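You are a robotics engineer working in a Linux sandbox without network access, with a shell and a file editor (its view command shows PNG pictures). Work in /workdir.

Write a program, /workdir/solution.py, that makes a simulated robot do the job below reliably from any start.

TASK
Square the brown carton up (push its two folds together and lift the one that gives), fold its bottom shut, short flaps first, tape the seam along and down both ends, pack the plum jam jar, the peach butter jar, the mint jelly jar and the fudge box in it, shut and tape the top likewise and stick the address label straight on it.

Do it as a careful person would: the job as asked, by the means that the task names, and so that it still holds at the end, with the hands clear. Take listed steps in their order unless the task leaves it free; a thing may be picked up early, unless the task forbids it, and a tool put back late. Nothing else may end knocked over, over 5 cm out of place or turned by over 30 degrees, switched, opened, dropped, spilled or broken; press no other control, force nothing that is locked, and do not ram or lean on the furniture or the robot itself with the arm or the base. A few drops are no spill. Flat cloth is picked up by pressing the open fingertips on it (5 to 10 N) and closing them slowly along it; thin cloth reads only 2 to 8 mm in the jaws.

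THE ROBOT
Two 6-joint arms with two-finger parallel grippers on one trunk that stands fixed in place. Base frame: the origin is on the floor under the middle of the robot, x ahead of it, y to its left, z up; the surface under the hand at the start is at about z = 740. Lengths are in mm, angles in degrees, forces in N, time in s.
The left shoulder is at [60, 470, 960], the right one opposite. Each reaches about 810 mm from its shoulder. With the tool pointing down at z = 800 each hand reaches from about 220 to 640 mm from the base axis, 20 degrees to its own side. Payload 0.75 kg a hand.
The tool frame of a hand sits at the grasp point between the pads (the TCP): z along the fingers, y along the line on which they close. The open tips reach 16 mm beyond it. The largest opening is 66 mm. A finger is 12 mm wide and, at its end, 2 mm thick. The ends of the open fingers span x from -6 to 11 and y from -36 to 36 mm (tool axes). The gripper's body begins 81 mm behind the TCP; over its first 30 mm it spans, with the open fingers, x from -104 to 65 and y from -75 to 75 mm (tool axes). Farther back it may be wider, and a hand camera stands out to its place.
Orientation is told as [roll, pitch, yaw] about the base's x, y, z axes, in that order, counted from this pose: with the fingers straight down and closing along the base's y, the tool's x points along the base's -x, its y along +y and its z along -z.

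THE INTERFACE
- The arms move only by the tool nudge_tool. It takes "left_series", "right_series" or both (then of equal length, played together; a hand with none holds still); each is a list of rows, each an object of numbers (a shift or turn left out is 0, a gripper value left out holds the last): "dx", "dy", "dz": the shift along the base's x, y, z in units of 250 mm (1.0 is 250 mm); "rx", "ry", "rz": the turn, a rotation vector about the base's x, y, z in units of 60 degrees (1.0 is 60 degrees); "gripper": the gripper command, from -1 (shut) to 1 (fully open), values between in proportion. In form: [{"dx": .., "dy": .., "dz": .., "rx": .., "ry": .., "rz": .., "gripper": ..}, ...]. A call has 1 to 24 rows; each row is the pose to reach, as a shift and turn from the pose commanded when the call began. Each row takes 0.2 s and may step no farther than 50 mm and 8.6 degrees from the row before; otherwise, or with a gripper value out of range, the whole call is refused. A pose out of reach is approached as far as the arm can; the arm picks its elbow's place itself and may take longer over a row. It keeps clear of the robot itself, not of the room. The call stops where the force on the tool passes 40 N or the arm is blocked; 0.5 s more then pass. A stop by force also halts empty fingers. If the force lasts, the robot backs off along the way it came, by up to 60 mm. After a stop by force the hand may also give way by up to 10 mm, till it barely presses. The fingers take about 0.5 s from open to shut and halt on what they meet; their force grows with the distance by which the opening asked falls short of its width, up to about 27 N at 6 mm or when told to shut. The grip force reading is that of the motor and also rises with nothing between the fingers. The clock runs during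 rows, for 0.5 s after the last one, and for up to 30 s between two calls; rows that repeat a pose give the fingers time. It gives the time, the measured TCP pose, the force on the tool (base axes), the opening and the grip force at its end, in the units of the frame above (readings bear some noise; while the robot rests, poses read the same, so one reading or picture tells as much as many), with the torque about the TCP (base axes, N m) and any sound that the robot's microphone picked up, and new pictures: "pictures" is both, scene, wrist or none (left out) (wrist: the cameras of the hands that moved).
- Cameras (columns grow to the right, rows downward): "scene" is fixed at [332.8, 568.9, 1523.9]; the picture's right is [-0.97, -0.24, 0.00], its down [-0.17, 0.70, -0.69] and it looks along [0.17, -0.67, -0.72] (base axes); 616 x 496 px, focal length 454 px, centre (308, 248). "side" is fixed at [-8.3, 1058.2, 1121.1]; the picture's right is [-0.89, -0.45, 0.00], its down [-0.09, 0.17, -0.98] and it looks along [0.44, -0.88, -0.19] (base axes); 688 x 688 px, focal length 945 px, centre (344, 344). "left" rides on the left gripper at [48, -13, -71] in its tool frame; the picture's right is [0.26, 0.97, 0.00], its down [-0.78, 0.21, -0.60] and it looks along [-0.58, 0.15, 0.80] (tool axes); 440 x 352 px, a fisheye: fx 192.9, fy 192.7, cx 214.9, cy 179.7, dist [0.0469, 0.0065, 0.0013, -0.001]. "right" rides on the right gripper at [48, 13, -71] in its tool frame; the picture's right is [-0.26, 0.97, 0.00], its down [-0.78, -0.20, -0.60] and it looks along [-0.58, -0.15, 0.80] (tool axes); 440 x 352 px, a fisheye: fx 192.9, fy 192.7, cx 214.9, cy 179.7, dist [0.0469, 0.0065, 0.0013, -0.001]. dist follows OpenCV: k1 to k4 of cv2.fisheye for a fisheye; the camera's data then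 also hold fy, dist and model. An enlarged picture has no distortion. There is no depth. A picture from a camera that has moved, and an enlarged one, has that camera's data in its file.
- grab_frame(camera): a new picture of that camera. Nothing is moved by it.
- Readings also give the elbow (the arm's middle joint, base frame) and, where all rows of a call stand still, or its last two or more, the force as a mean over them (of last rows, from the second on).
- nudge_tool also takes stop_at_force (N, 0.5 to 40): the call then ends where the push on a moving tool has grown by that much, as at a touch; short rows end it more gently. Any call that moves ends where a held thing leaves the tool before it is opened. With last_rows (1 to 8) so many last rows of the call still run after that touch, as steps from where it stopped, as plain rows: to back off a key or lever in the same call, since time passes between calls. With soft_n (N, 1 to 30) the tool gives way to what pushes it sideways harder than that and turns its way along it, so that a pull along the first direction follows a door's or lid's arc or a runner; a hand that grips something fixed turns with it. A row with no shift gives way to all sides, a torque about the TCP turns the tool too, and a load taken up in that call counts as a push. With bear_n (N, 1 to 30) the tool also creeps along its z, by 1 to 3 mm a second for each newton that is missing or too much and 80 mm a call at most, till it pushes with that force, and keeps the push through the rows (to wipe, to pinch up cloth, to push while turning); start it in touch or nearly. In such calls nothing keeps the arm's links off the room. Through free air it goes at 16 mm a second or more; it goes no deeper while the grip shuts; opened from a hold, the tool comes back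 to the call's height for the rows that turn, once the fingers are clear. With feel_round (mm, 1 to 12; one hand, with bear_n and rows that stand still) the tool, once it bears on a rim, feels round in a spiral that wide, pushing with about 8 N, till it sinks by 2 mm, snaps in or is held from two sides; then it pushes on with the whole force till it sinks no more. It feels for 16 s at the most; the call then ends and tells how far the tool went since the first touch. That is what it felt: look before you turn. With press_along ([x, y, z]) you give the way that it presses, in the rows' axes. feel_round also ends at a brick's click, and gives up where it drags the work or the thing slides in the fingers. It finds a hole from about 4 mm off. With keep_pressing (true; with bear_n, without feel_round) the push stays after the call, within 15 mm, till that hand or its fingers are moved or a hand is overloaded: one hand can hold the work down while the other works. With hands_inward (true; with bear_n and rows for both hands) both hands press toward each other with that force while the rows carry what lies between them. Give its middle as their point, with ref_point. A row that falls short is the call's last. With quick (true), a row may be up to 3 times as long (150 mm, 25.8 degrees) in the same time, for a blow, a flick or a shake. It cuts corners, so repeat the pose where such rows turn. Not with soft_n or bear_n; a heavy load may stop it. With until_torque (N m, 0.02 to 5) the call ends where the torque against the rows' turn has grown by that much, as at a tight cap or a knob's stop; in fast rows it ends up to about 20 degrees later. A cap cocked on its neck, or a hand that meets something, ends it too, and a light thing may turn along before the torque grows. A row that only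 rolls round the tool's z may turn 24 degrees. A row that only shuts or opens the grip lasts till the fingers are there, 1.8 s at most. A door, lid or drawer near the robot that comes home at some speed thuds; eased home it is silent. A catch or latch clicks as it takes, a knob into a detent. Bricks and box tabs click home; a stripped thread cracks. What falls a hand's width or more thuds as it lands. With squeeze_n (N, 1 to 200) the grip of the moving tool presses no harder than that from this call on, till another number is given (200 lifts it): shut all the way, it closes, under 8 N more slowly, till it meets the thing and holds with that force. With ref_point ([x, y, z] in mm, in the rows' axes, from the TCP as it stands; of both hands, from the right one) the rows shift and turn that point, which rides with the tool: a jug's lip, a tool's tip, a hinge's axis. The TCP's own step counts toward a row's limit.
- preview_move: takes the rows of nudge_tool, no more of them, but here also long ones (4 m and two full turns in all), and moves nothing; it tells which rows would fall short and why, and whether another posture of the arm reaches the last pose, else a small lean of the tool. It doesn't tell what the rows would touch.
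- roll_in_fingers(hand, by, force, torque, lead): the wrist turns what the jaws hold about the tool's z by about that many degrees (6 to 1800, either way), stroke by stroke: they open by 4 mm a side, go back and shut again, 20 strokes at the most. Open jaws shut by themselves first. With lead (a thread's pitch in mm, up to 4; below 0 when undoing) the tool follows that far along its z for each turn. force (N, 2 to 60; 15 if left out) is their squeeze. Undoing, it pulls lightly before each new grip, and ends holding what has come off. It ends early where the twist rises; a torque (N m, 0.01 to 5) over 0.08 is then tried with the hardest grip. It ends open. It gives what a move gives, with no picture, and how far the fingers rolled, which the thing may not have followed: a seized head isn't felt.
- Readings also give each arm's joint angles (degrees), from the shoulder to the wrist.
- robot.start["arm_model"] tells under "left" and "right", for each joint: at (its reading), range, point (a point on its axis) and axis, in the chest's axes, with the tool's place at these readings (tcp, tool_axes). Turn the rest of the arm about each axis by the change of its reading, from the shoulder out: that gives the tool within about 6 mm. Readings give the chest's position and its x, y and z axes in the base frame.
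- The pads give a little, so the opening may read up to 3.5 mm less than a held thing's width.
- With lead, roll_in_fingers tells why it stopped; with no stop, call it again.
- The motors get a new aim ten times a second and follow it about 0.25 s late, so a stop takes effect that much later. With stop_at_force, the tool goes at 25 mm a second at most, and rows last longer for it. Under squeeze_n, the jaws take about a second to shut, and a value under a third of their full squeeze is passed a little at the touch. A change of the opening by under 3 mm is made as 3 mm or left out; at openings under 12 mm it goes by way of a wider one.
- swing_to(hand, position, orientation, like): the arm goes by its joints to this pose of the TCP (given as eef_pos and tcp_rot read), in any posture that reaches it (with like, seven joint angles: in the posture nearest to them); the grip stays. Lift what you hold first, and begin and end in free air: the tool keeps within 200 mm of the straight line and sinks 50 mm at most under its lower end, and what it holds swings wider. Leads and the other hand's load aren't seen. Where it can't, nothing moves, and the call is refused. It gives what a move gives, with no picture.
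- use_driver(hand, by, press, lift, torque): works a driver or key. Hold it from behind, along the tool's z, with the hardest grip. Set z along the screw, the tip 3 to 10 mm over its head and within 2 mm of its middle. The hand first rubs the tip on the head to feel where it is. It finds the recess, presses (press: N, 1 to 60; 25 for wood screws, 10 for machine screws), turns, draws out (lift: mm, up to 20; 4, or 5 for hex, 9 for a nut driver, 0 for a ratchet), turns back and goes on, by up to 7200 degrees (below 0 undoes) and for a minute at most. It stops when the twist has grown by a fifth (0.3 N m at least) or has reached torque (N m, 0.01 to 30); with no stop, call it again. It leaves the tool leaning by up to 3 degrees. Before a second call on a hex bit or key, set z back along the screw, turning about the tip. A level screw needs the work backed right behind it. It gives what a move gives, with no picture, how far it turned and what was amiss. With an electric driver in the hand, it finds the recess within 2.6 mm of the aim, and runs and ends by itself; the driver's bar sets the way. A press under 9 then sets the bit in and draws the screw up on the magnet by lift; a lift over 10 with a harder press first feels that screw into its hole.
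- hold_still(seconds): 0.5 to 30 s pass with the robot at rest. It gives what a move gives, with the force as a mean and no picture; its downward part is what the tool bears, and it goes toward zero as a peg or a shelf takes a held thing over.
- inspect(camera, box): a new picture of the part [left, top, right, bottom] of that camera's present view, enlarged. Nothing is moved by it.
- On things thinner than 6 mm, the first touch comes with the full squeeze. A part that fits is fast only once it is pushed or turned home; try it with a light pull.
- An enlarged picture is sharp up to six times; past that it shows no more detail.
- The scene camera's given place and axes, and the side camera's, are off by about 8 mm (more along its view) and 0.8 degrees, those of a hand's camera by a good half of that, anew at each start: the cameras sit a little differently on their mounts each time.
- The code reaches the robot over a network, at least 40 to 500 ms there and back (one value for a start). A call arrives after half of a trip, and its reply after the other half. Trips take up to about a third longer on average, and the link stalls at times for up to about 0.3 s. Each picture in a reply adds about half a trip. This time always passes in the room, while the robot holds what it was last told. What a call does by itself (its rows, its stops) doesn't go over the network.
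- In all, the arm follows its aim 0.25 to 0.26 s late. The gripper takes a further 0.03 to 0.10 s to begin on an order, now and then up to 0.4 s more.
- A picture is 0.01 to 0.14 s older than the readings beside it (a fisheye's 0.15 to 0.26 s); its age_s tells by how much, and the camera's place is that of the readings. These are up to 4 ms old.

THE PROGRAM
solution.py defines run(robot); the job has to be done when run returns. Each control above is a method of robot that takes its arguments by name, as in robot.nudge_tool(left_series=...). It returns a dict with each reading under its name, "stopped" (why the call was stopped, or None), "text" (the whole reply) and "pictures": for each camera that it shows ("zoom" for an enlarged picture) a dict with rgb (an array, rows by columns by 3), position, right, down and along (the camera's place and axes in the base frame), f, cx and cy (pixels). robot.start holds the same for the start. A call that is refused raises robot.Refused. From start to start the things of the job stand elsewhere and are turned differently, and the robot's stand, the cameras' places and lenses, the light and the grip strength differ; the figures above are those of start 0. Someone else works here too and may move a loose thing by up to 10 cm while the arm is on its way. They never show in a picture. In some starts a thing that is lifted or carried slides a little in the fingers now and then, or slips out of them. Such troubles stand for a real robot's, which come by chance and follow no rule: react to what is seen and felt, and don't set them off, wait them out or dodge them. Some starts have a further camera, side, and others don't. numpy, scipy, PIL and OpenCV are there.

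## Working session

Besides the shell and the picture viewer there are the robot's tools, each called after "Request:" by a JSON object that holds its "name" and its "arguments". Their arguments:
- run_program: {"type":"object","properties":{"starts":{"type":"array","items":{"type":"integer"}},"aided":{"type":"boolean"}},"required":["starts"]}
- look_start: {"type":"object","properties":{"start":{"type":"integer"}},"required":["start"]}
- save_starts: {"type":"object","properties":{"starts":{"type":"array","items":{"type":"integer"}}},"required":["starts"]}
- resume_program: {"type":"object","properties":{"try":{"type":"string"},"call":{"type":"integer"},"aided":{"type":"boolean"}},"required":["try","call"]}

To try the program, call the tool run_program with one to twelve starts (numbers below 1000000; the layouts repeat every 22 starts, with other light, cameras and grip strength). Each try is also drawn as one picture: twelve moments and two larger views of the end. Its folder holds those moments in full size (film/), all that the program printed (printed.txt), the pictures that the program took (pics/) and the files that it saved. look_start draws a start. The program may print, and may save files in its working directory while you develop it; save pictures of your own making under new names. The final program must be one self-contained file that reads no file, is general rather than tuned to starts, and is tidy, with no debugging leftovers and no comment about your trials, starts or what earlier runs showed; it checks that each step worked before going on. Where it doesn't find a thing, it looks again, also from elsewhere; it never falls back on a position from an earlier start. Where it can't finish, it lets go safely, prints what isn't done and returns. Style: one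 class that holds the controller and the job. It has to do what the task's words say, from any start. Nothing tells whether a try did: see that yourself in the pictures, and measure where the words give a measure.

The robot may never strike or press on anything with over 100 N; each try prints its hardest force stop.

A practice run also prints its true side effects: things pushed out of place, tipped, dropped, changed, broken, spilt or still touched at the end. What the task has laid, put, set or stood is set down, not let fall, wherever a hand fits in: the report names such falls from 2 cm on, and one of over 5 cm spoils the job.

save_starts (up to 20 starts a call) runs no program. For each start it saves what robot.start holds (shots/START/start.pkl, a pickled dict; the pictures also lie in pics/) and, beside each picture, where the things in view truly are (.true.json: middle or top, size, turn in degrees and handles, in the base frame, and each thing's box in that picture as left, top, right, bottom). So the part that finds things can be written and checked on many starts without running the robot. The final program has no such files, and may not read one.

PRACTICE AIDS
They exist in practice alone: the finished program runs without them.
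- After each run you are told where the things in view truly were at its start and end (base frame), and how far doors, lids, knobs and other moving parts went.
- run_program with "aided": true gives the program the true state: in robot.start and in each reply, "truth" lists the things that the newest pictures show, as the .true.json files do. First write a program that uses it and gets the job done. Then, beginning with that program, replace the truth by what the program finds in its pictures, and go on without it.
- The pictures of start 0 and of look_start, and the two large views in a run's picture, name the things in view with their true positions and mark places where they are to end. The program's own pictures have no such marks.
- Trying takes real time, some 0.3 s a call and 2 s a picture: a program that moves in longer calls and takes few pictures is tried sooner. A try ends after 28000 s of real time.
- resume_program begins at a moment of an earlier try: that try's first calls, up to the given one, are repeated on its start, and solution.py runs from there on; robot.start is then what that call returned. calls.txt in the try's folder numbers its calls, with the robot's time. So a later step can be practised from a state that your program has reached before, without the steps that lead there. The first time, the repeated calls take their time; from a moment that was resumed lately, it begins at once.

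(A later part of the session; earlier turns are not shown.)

View /workdir/view/a.jpg

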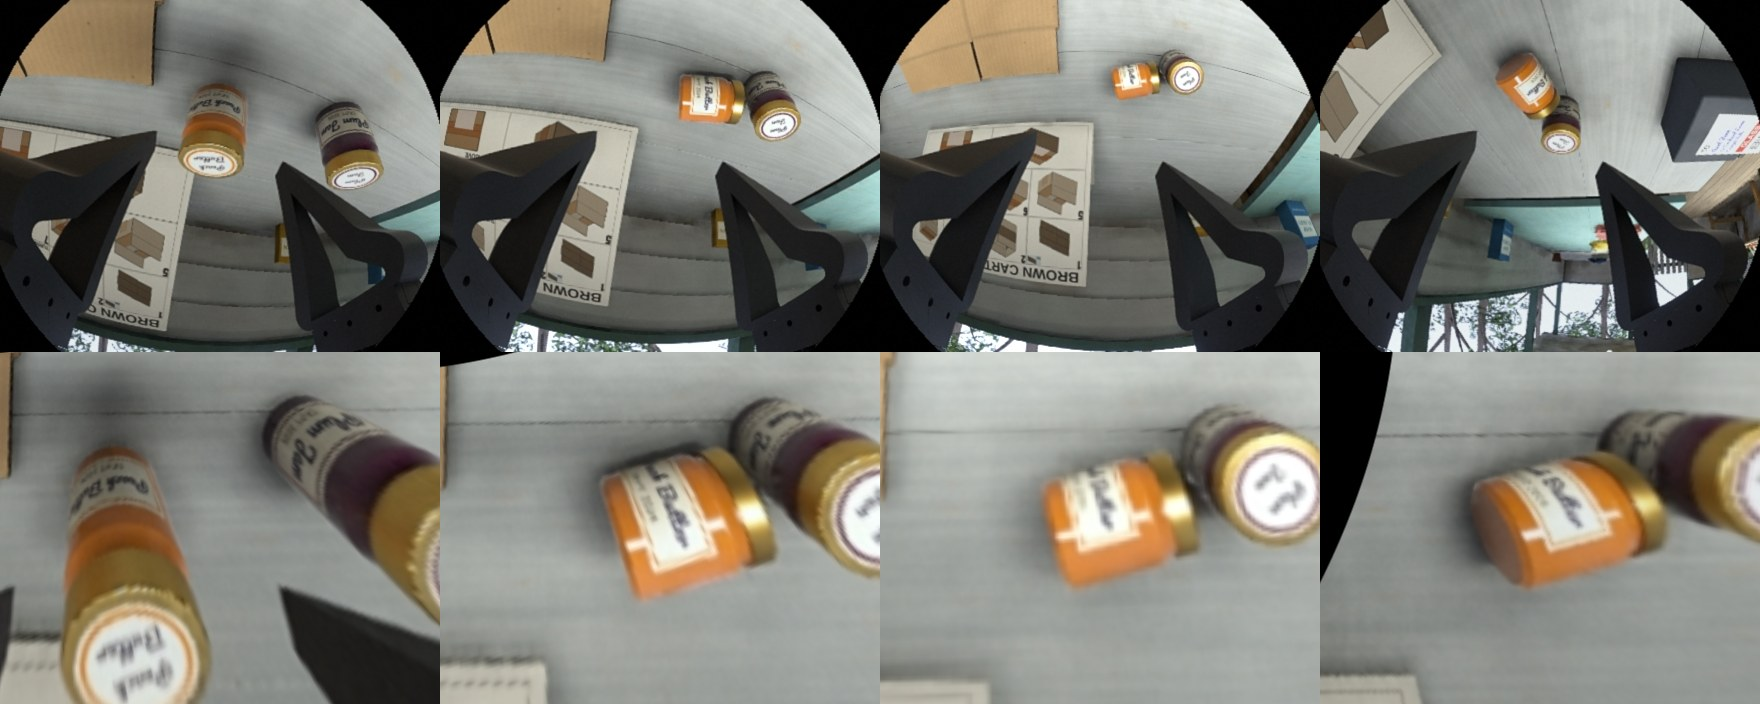

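```bash
cd /workdir && ls && wc -l src/*.py
```

```text
data
exp
final
lg
lib.py
mk
old
pics
pv
runs
shots
solution.py
src
st
start0
tools
view
  292 src/a_geometry.py
  263 src/b_control.py
   87 src/c_calibrate.py
   93 src/d_see.py
  144 src/e_fit.py
  139 src/j_find.py
  249 src/k_open.py
  216 src/m_pack.py
  167 src/n_shut.py
  176 src/o_tape.py
   72 src/p_label.py
   53 src/x_job.py
 1951 total
```

```bash
cd /workdir && cat src/a_geometry.py src/b_control.py
```

```text
"""Builds a flat carton up, packs it, tapes it shut and labels it.

Lengths are in mm and angles in degrees. A pose is a pair (position, rotation matrix) in the
base frame; a waypoint may add the opening of the jaws as a third item.
"""
import contextlib
import itertools
import math
import re

import cv2
import numpy as np
from scipy.optimize import least_squares, minimize
from scipy.spatial.transform import Rotation


def vec(*values):
    return np.array(values, float)


X, Y, Z = np.eye(3)
DOWN = np.diag([-1., 1., -1.])
SIGN = {'left': 1, 'right': -1}
SIDE = {k: side for side, k in SIGN.items()}
SHOULDER = {'left': vec(60, 470, 960), 'right': vec(60, -470, 960)}
UPPER_ARM, FOREARM, HAND, FINGERTIP = 305.9, 300., 199.7, 16.
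FINGER_TAPER = 18
JOINT_LOW = vec(-175, -104, 2, -175, -105, -175)
JOINT_HIGH = vec(175, 70, 178, 175, 126, 175)
# Friction and sag leave each joint within this band round its command, before any load.
PLAY_LOW = vec(-.12, -.3, -.05, -.2, 0, -.17)
PLAY_HIGH = vec(.15, .75, .75, .2, .3, .15)
TABLE = 740.
PLATFORM = 185, 835  # front edge and top of the robot's own stand


def unit(v):
    v = np.asarray(v, float)
    return v / np.linalg.norm(v, axis=-1, keepdims=True)


def cos_sin(angle):
    return math.cos(math.radians(angle)), math.sin(math.radians(angle))


def bearing(v):
    return math.degrees(math.atan2(v[1], v[0]))


def wrap(angle, period=360):
    return (angle + period / 2) % period - period / 2


def rx(angle):
    c, s = cos_sin(angle)
    return np.array([[1, 0, 0], [0, c, -s], [0, s, c]])


def ry(angle):
    c, s = cos_sin(angle)
    return np.array([[c, 0, s], [0, 1, 0], [-s, 0, c]])


def rz(angle):
    c, s = cos_sin(angle)
    return np.array([[c, -s, 0], [s, c, 0], [0, 0, 1]])


def from_rotvec(v):
    return Rotation.from_rotvec(v, degrees=True).as_matrix()


def to_rotvec(rot):
    return Rotation.from_matrix(rot).as_rotvec(degrees=True)


def blend(a, b, t):
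    return a[0] + (b[0] - a[0]) * t, from_rotvec(to_rotvec(b[1] @ a[1].T) * t) @ a[1]


def apart(a, b):
    """Distance and angle between two poses."""
    return np.linalg.norm(a[0] - b[0]), np.linalg.norm(to_rotvec(a[1] @ b[1].T))


def hand(heading, pitch=90, roll=0):
    """Fingers pointing along `heading`, `pitch` below level, rolled about their own axis.

    Unrolled, the jaws close on a level line and the camera hangs on the near, lower side.
    """
    return rz(heading) @ ry(pitch - 90) @ DOWN @ rz(roll)


def tips_at(point, rot, *opening):
    return (point - rot[:, 2] * FINGERTIP, rot) + opening


def forward(side, q):
    k = -SIGN[side]
    waist = rz(k * q[0])
    elbow = SHOULDER[side] + waist @ ry(q[1] - 78.79) @ X * UPPER_ARM
    forearm = waist @ ry(q[1] + q[2] - 90)
    end = forearm @ rx(k * q[3]) @ ry(q[4]) @ rx(k * q[5])
    rot = np.c_[-end[:, 2], end[:, 1], end[:, 0]]
    return elbow + forearm[:, 0] * FOREARM + rot[:, 2] * HAND, rot


def inverse(side, point, rot):
    """Joint angles for both postures of the wrist; a wrist out of reach is drawn in."""
    k = -SIGN[side]
    wrist = point - rot[:, 2] * HAND - SHOULDER[side]
    d = min(np.linalg.norm(wrist), UPPER_ARM + FOREARM - 1)
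    rise = math.degrees(math.atan2(wrist[2], math.hypot(wrist[0], wrist[1])))
    up = math.degrees(math.acos((UPPER_ARM**2 + d * d - FOREARM**2) / (2 * UPPER_ARM * d)))
    down = math.degrees(math.acos((FOREARM**2 + d * d - UPPER_ARM**2) / (2 * FOREARM * d)))
    arm = [k * bearing(wrist), 78.79 - rise - up, 11.21 + up + down]
    m = (rz(bearing(wrist)) @ ry(down - rise)).T @ np.c_[rot[:, 2], rot[:, 1], -rot[:, 0]]
    bend = math.degrees(math.acos(np.clip(m[0, 0], -1, 1)))
    first, last = bearing((-m[2, 0], m[1, 0])), bearing((m[0, 2], m[0, 1]))
    return [vec(*arm, k * first, bend, k * last),
            vec(*arm, k * wrap(first + 180), -bend, k * wrap(last + 180))]


def joint_room(q):
    return min((q - JOINT_LOW).min(), (JOINT_HIGH - q).min())


def reach(side, point, rot):
    return np.linalg.norm(point - rot[:, 2] * HAND - SHOULDER[side])


def shoulder_load(q, payload):
    """Torque in N m that the arm and a payload in kg put on the shoulder."""
    upper, fore = UPPER_ARM * cos_sin(q[1] - 78.79)[0], FOREARM * cos_sin(q[1] + q[2] - 90)[0]
    tool = (ry(q[1] + q[2] - 90) @ rx(q[3]) @ ry(q[4]))[0, 0]
    return (2.29 * upper + 1.42 * fore + 100 * tool + payload * (upper + fore + HAND * tool)) / 102


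def within_reach(side, pose):
    """The pose, with the hand leant toward its shoulder as far as the arm needs."""
    point, rot = pose[:2]
    for _ in range(30):
        if reach(side, point, rot) < 590:
            break
        rot = from_rotvec(2 * unit(np.cross(rot[:, 2], point - SHOULDER[side]))) @ rot
    return (point, rot) + pose[2:]


def hand_outline(side, pose, opening):
    """Points on fingers, rail, cameras and wrist, for keeping the hand off things."""
    half = [(x * k, opening / 2 + y, z) for k in (1, -1)
            for x, y, z in ((6, 2, 16), (15, 13, -12), (24, 24, -40), (22, 24, -72))]
    half += [(x * k, y, z) for k in (1, -1) for x, y, z in (
        (15, 75, -80), (23, 40, -80), (30, 0, -80), (15, 75, -102), (30, 30, -140), (35, 35, -200))]
    half += [(-100, 21, -92), (-110, 21, -118), (-80, 21, -102), (-50, 21, -112)]
    lens = [(x, y - 13 * SIGN[side], z) for y in (-15, 15) for x, z in ((65, -74), (44, -60))]
    return pose[0] + np.r_[half, np.array(half) * (1, -1, 1), lens] @ pose[1].T


def outside(points, x, y, half_x, half_y, rounding):
    """How far points lie outside a rounded rectangle, seen from above."""
    out = np.abs(points[..., :2] - (x, y)) - (half_x, half_y)
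    return np.linalg.norm(np.maximum(out, 0), axis=-1) + np.minimum(out.max(-1), 0) - rounding


def level_grid(centre, half_x, half_y, step):
    x, y = (np.arange(-(half // step), half // step + 1) * step for half in (half_x, half_y))
    return np.stack(np.meshgrid(x, y, [0], indexing='ij'), -1)[:, :, 0] + centre


def block_distance(points, blocks, centre, yaw):
    """Least distance from points to a thing made of rounded blocks; below 0 inside it."""
    local = (points - (*centre[:2], TABLE)) @ rz(yaw)
    least = math.inf
    for *shape, height in blocks:
        least = min(least, np.maximum(outside(local, *shape), local[:, 2] - height).min())
    return least


def rectangle(half_x, half_y, z=0):
    """Points all round a level rectangle."""
    t = np.linspace(-1, 1, 12, endpoint=False)
    ring = np.r_[np.c_[t, t * 0 + 1], np.c_[t * 0 + 1, -t]]
    return np.c_[np.r_[ring, -ring] * (half_x, half_y), np.full(48, z)]


def cuboid(half_x, half_y, low, high):
    return np.array(list(itertools.product((-half_x, half_x), (-half_y, half_y), (low, high))), float)


def cylinder(x, y, radius, low, high):
    return np.array([vec(x, y, z) + rz(a) @ X * radius for a in range(0, 360, 12) for z in (low, high)])


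def carton_panels(shape, x, y, yaw, skew=0, *bends):
    """The carton as panels of four corners each, with its walls `skew` off square.

    The bends are those of the upper flaps: the long left and right, the short near and far one.
    """
    if shape == 'flat':
        panels = cuboid(121, HALF_FLAT, 2, 9)[np.array([(0, 2, 4, 6), (1, 3, 5, 7)])]
    elif shape == 'tube':
        c, s = cos_sin(90 - skew)
        ring = [(102, 1), (102 - 149 * c, 2 + 149 * s), (-102 - 149 * c, 2 + 149 * s), (-102, 1)]
        panels = [[(end, *corner) for end in (-121, 121) for corner in pair]
                  for pair in zip(ring, ring[1:] + ring[:1])]
    elif shape == 'lying':
        panels = cuboid(86, 76, 0, 206)[np.array(
            [(0, 1, 2, 3), (0, 1, 4, 5), (2, 3, 6, 7), (1, 3, 5, 7), (0, 2, 4, 6)])]
    else:
        panels = []
        for turn, bend in zip((0, 180, 90, 270), bends):
            hinge, half, top = (HALF_LENGTH, 76, -4) if turn % 180 else (HALF_WIDTH, 103, 0)
            top += RIMS[shape] - TABLE
            c, s = cos_sin(bend)
            wall = [(end, hinge + 1.5, z) for z in (0, top) for end in (-half, half)]
            flap = [(end, hinge - r * s + c, top + r * c + s)
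                    for r in (0, 73) for end in (3 - half, half - 3)]
            panels += list([wall, flap] @ rz(turn).T)
        panels = panels @ np.array([X, Y + X * cos_sin(skew)[1], Z])
    return panels @ rz(yaw).T + (x, y, TABLE)


def on_flap(hinge, angle, radius, out=0):
    """Distance from the carton's middle, and height, of a point on the outer face of a flap."""
    c, s = cos_sin(angle)
    return hinge - radius * s + (2 + out) * c, radius * c + (2 + out) * s


CARTON, GUN, FEEDER, FUDGE = 'brown carton', 'tape gun', 'label feeder', 'fudge box'
LABEL, STUCK = 'address label', 'label on the carton'
TAPES = {'inverted': 'tape on the bottom', 'upright': 'tape on the top'}
JARS = 'plum jam jar', 'peach butter jar', 'mint jelly jar'
ITEMS = *JARS, FUDGE
# Each thing as rounded blocks: x and y of the middle, half length, half width, rounding, height.
BLOCKS = {'flat': [(0, 0, 122, 174, 0, 12)], 'tube': [(0, -15, 122, 118, 0, 152)],
          'inverted': [(0, 0, 103, 76, 0, 245)], 'lying': [(0, 0, 86, 76, 0, 206)],
          'upright': [(0, 0, 103, 76, 0, 174)],
          GUN: [(36, 8, 0, 0, 54, 58), (-90, -16, 68, 14, 0, 48), (60, -30, 94, 32, 0, 58)],
          FEEDER: [(0, 0, 60, 59, 0, 76)], LABEL: [(0, 0, 38, 57, 0, 76)],
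          FUDGE: [(0, 0, 40, 22.5, 0, 40)], **{jar: [(0, 0, 0, 0, 26, 66)] for jar in JARS}}
# For each shape of the carton: the height of its walls' top.
RIMS = {'flat': TABLE, 'tube': TABLE, 'inverted': 911, 'lying': 946, 'upright': 840}
# Tints against the table: warmth (red over blue), redness and brightness, as logarithms.
BROWN, ORANGE, RED, GOLD = (.45, 0, 0), (.9, 0, -.25), (.85, .8, -.35), (.35, 0, .25)
WHITE, CREAM, SLATE, SHADE = (-.08, 0, .45), (.08, 0, .4), (-.1, 0, -.35), (.45, 0, -.5)
# How each thing looks from above: layers of (height, [rounded rectangle and its tint]).
PATTERNS = {
    CARTON: [(749, [(0, 0, 122, 174, 0, BROWN), (86, 27, 36, 2.5, 0, SHADE),
                    (-86, 27, 36, 2.5, 0, SHADE)])],
    GUN: [(796, [(36, 8, 0, 0, 53, ORANGE), (36, 8, 0, 0, 37, RED)]),
          (779, [(-93, -17, 65, 12, 0, RED)])],
    LABEL: [(815, [(0, 26, 52, 52, 0, SLATE), (0, 0, 38, 57, 0, WHITE), (0, -14, 33, 6.5, 0, RED)])],
    STUCK: [(840, [(0, 0, 38, 57, 0, vec(*WHITE) - BROWN), (0, -14, 33, 6.5, 0, vec(*RED) - BROWN)])],
    **{tape: [(RIMS[shape], [(0, 0, 100, 24, 0, vec(*ORANGE) - BROWN)])] for shape, tape in TAPES.items()},
    FUDGE: [(780, [(0, 0, 40, 22.5, 0, RED), (0, 0, 40, 15.5, 0, CREAM)])],
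    **{jar: [(806, [(0, 0, 0, 0, 25, GOLD), (0, 0, 0, 0, 17, WHITE)])] for jar in JARS}}
GLASS = dict(zip(JARS, ((.18, .3, -.95), (.95, .05, -.55), (.08, -.68, -.55))))
LIKENESS = {CARTON: .4, GUN: .4, LABEL: .33, STUCK: .45, FUDGE: .5, **dict.fromkeys(JARS, .36)}
WHOLE_TABLE = vec(510, -40, TABLE), (270, 600)
TABLE_GRID = level_grid(WHOLE_TABLE[0], 280, 660, 5)
WIDTHS = {GUN: 23, FUDGE: 45, **{jar: 52 for jar in JARS}}
HALF_LENGTH, HALF_WIDTH, HALF_FLAT = 101.5, 74.5, 174.
PACK_PITCH = 62
SEAM = -25  # the seam's heading at which the right arm bears the gun best
HOLDING = hand(-75, 38, 180)
# The gun's frame: from the handle's middle toward the roller, toward the roll, and across.
GUN_CENTRE, ROLLER = vec(94.3, 17.2, 0), vec(234, -35, 0)
GUN_GRIP = vec(46, 0, -1), hand(180, 84)
GUN_SOLIDS = [(RED, cuboid(65, 10, -15, 15)), (ORANGE, cylinder(130, 25, 53, -27, 28)),
              (RED, cylinder(130, 25, 37, 27, 27))]
# For each shape of the carton: likely skews and bends.
LIKELY = {'flat': [()], 'tube': [(80,), (50,), (15,)], 'lying': [()], **dict.fromkeys(
    ('inverted', 'upright'),
    [(0, 0, 0, 0, 0), (0, 0, 0, 85, 85), (0, 50, 50, 90, 90), (0, 88, 88, 90, 90)])}
# Joint angles from which a hand's camera sees the table, with every joint well exercised.
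TOUR = np.array([
    (50, -15, 125, -45, 40, -115), (75, 25, 75, -65, 100, -120), (45, 15, 70, -15, 45, -160),
    (25, -15, 130, 60, 20, -160), (50, -25, 140, -45, 20, -40), (60, -20, 155, -130, 55, -15),
    (60, 25, 65, -30, 90, -15), (35, 0, 80, -10, 80, 35), (55, 35, 35, -15, 100, 50),
    (25, 35, 40, 50, 95, 40), (-5, 20, 60, 30, 110, -20), (-35, -35, 150, 85, 80, 40),
    (-10, -10, 110, 0, 100, 0), (0, -15, 105, 0, 70, 0)], float)


class Unfinished(Exception):
    """A step could not be done."""


class Mishap(Unfinished):
    """Something went wrong that another try may mend."""


class Slipped(Mishap):
    """A held thing left the fingers."""


def expect(condition, trouble):
    if not condition:
        raise Mishap(trouble)


class CartonPacker:
    """Controls both arms and does the job with them."""

    def __init__(self, robot):
        self.robot = robot
        self.reply, self.sounds = robot.start, []
        # Per arm: 6 joint offsets, 3 shoulder shifts, 3 camera shifts, 3 camera turns.
        self.errors = {side: np.zeros(15) for side in SIGN}
        self.payload = {side: 0. for side in SIGN}
        self.aim, self.play, self.trim = {}, {}, {}
        self.restart_from_readings(*SIGN)
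        self.things, self.table = {}, None
        self.table_tint = {side: np.zeros(3) for side in SIGN}
        self.shape, self.skew, self.bends, self.seen_at = 'flat', 0, (), None
        self.floor, self.fold_height, self.views = {1: 0, -1: 0}, 5.3, []
        self.flat_place = self.swept = self.gun_grip = self.held = self.taped = None
        self.gun_shift, self.tries, self.packed, self.way_back = 0, 0, {}, []

    # ------------------------------------------------------------------ arms

    def call(self, control, **arguments):
        self.reply = control(**arguments)
        for line in re.findall('heard: (.*)', self.reply['text']):
            self.sounds += line.split(', ')

    def joints(self, side):
        return np.delete(vec(*self.reply[side + '_joint angles']), 2)

    def true_pose(self, side, q):
        point, rot = forward(side, q + self.errors[side][:6])
        return point + self.errors[side][6:9], rot

    def pose(self, side):
        return self.true_pose(side, self.joints(side))

    def goal(self, side):
        return self.true_pose(side, self.aim[side])

    def opening(self, side):
        return self.reply[side + '_opening']

    def force(self, side):
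        return vec(*self.reply[side + '_contact_force'])

    def torque(self, side):
        return vec(*self.reply[side + '_wrist_torque'])

    def postures(self, side, pose):
        error = self.errors[side]
        return [q - error[:6] for q in inverse(side, pose[0] - error[6:9], pose[1])]

    def nearest(self, side, pose, q):
        return min(self.postures(side, pose), key=lambda other: np.abs(other - q).sum())

    def play_band(self, side, q):
        load = shoulder_load(q, self.payload[side]) * vec(0, 1, 0, 0, 0, 0)
        return PLAY_LOW + .08 * load, PLAY_HIGH + .2 * load

    def command(self, side, q, play):
        return forward(side, np.clip(q - play - self.trim[side], JOINT_LOW + .3, JOINT_HIGH - .3))

    def plan_rows(self, paths, speed, turn):
        """Cuts straight paths into rows of (joints, play, command, opening) for each hand."""
        state = {s: (self.aim[s], self.play[s], self.command(s, self.aim[s], self.play[s]))
                 for s in paths}
        begin = {s: self.goal(s) for s in paths}
        rows = []
        for waypoints in zip(*paths.values()):
            ends = dict(zip(paths, waypoints))
            spans = [apart(ends[s], begin[s]) for s in paths]
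            count = math.ceil(max(max(d / speed, a / turn) for d, a in spans) * 5 - .01) or 1
            for i in range(1, count + 1):
                after = {}
                for s in paths:
                    q = self.nearest(s, blend(begin[s], ends[s], i / count), state[s][0])
                    play = np.clip(state[s][1] - 15 * (q - state[s][0]), *self.play_band(s, q))
                    after[s] = q, play, self.command(s, q, play)
                spans = [apart(after[s][2], state[s][2]) for s in paths]
                parts = math.ceil(max(max(d / 48, a / 8.2) for d, a in spans)) or 1
                for j in range(1, parts + 1):
                    rows.append({s: (*after[s][:2], blend(state[s][2], after[s][2], j / parts),
                                     ends[s][2:]) for s in paths})
                state = after
            begin = ends
        return rows

    def move(self, speed=150., turn=35., hold=0, options=None, **paths):
        """Moves one hand or both through waypoints, and raises Mishap if they can't get there."""
        rows = self.plan_rows(paths, speed, turn)
        rows += rows[-1:] * hold
        for first in range(0, len(rows), 24):
            chunk, series = rows[first:first + 24], {}
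            for s in paths:
                origin, axes = self.command(s, self.aim[s], self.play[s])
                series[s + '_series'] = []
                for _, _, (point, rot), opening in (row[s] for row in chunk):
                    values = np.r_[(point - origin) / 250, to_rotvec(rot @ axes.T) / 60,
                                   np.clip(np.divide(opening, 33) - 1, -1, 1)]
                    names = 'dx', 'dy', 'dz', 'rx', 'ry', 'rz', 'gripper'
                    series[s + '_series'].append(dict(zip(names, values.tolist())))
            self.call(self.robot.nudge_tool, **series, **(options or {}))
            self.check_stop()
            if 'out of reach' in self.reply['text']:
                self.restart_from_readings(*paths)
                return expect(all(apart(self.pose(s), paths[s][-1])[0] < 25 for s in paths),
                              'a pose was out of reach')
            for s in paths:
                self.aim[s], self.play[s] = chunk[-1][s][:2]

    def check_stop(self):
        reason = self.reply['stopped']
        if reason:
            self.restart_from_readings(*SIGN)
            raise (Slipped if 'left the tool' in reason else Mishap)(reason)

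    def restart_from_readings(self, *sides):
        """At the start, and after a stop, the robot holds its hands where they stand."""
        for side in sides:
            self.aim[side], self.trim[side] = self.joints(side), np.zeros(6)
            self.play[side] = sum(self.play_band(side, self.aim[side])) / 2

    def go(self, side, *waypoints, **how):
        self.move(**{side: waypoints}, **how)

    def both(self, path, **how):
        """Moves both hands; `path` gives the waypoints for 1 (left) and -1 (right)."""
        self.move(**{side: path(k) for side, k in SIGN.items()}, **how)

    def shifted(self, side, shift, *opening):
        point, rot = self.goal(side)
        return (point + shift, rot) + opening

    def shift(self, side, shift, *opening, **how):
        self.go(side, self.shifted(side, shift, *opening), **how)

    def grip(self, side, opening, **options):
        self.go(side, self.shifted(side, 0, opening), hold=2, options=options)

    def retrim(self, side, trim):
        self.aim[side] = self.aim[side] + trim - self.trim[side]
        self.trim[side] = trim

    def settle(self, *sides, within=1.5):
        """In free air: takes out what the soft joints have left of a move."""
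        goals, trims = {s: self.goal(s) for s in sides}, dict(self.trim)
        misses = dict.fromkeys(sides, math.inf)
        for attempt in range(3):
            before, misses = misses, {s: apart(self.pose(s), goals[s])[0] for s in sides}
            blocked = [s for s in sides if misses[s] > max(5, .85 * before[s])]
            off = blocked or [s for s in sides if misses[s] > within and attempt < 2]
            if not off:
                break
            for s in off:
                self.retrim(s, trims[s] if blocked else self.trim[s] + self.joints(s) - self.aim[s])
            self.move(**{s: [goals[s]] for s in off})
            if blocked:
                self.trace('! blocked', off)
                break

    def give(self, side):
        """How far a hand stands above its goal: the harder it presses, the farther."""
        return self.pose(side)[0][2] - self.goal(side)[0][2]

    def tips(self, side):
        point, rot = self.pose(side)
        return point + rot[:, 2] * FINGERTIP

    def span(self):
        return np.linalg.norm(self.tips('left') - self.tips('right'))

    def lower(self, side, height, **how):
        """Goes on down until the hand, as measured, is at this height."""
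        self.shift(side, Z * (height - self.pose(side)[0][2]), speed=40, **how)

    def swing_joints(self, side, q):
        point, rot = forward(side, q)
        angles = Rotation.from_matrix(rot @ DOWN).as_euler('xyz', degrees=True)
        self.call(self.robot.swing_to, hand=side, position=point.tolist(),
                  orientation=angles.tolist(), like=np.insert(q, 2, 0).tolist())
        self.check_stop()
        self.aim[side] = self.joints(side)
        self.play[side] = np.clip(self.aim[side] - q, *self.play_band(side, q))
        self.trim[side] = self.aim[side] - q - self.play[side]

    def ease(self, side, q, poses):
        """How far the joints keep from their limits, and the wrist from straight, along a path."""
        least = math.inf
        for a, b in zip(poses, poses[1:]):
            for t in np.linspace(0, 1, 7):
                q = min((q + wrap(other - q) for other in self.postures(side, blend(a, b, t))),
                        key=lambda other: np.abs(other - q).sum())
                least = min(least, joint_room(q), 3 * abs(q[4]))
        return least

    def clearance(self, points, but=()):
        """Least distance from these points to the things on the table."""
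        return min((block_distance(points, BLOCKS[self.shape if name == CARTON else name], *place)
                    for name, place in self.things.items() if name not in but), default=math.inf)

    def hand_room(self, side, q):
        return self.clearance(hand_outline(side, self.true_pose(side, q), 66))

    def sweeps_clear(self, side, a, b):
        """Whether the hand keeps off the things on the table while its joints go from a to b."""
        rooms = [self.hand_room(side, a + (b - a) * t) for t in np.linspace(0, 1, 15)]
        return min(rooms) > min(35, rooms[0] - 2, rooms[-1] - 2)

    def swing(self, side, pose, *then, flipped=False):
        """Goes to a pose through free air, in the posture that suits the poses that follow."""
        end, other = self.postures(side, pose)
        if flipped or then and (self.ease(side, end, (pose, *then))
                                < min(15, self.ease(side, other, (pose, *then)))):
            end = other
        away = vec(0, SIGN[side] * 40, 50)
        for out, back in sorted(itertools.product(range(4), repeat=2), key=sum):
            leave = within_reach(side, self.shifted(side, away * out))
            arrive = within_reach(side, (pose[0] + away * back, pose[1]))
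            q = self.nearest(side, arrive, end) if back else end
            if joint_room(q) < -2 and back or not self.sweeps_clear(
                    side, self.nearest(side, leave, self.aim[side]), q):
                continue
            if out:
                self.go(side, leave)
            try:
                self.swing_joints(side, q)
            except self.robot.Refused:
                continue
            if back:
                self.go(side, pose[:2])
            return
        raise Mishap(f'the {side} arm found no free way')

    def rise(self, side, height=910):
        self.go(side, within_reach(side, self.shifted(side, Z * max(0, height - self.goal(side)[0][2]))))

    def let_go(self, side, opening):
        self.grip(side, opening, squeeze_n=200)
        self.payload[side] = 0

    def over_carton(self, side):
        tips = vec(*self.tips(side)[:2], TABLE)[None]
        return block_distance(tips, BLOCKS[self.shape], *self.things[CARTON]) < 0

    def back_off(self, side):
        """Opens a hand a little and takes it up and aside; out of the open carton, straight up."""
        with contextlib.suppress(Mishap):
            self.go(side, self.pose(side))
            self.let_go(side, self.opening(side) + 14)
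        point, rot = self.goal(side)
        inside = self.shape == 'upright' and self.over_carton(side)
        clear = Z * max(25, 950 - point[2]) if inside else Z * 25 - rot[:, 2] * 30
        for shift in (clear, Y * SIGN[side] * 50 + Z * max(50, 1010 - point[2])):
            with contextlib.suppress(Mishap):
                self.go(side, within_reach(side, (point + shift, rot)), speed=80)
```

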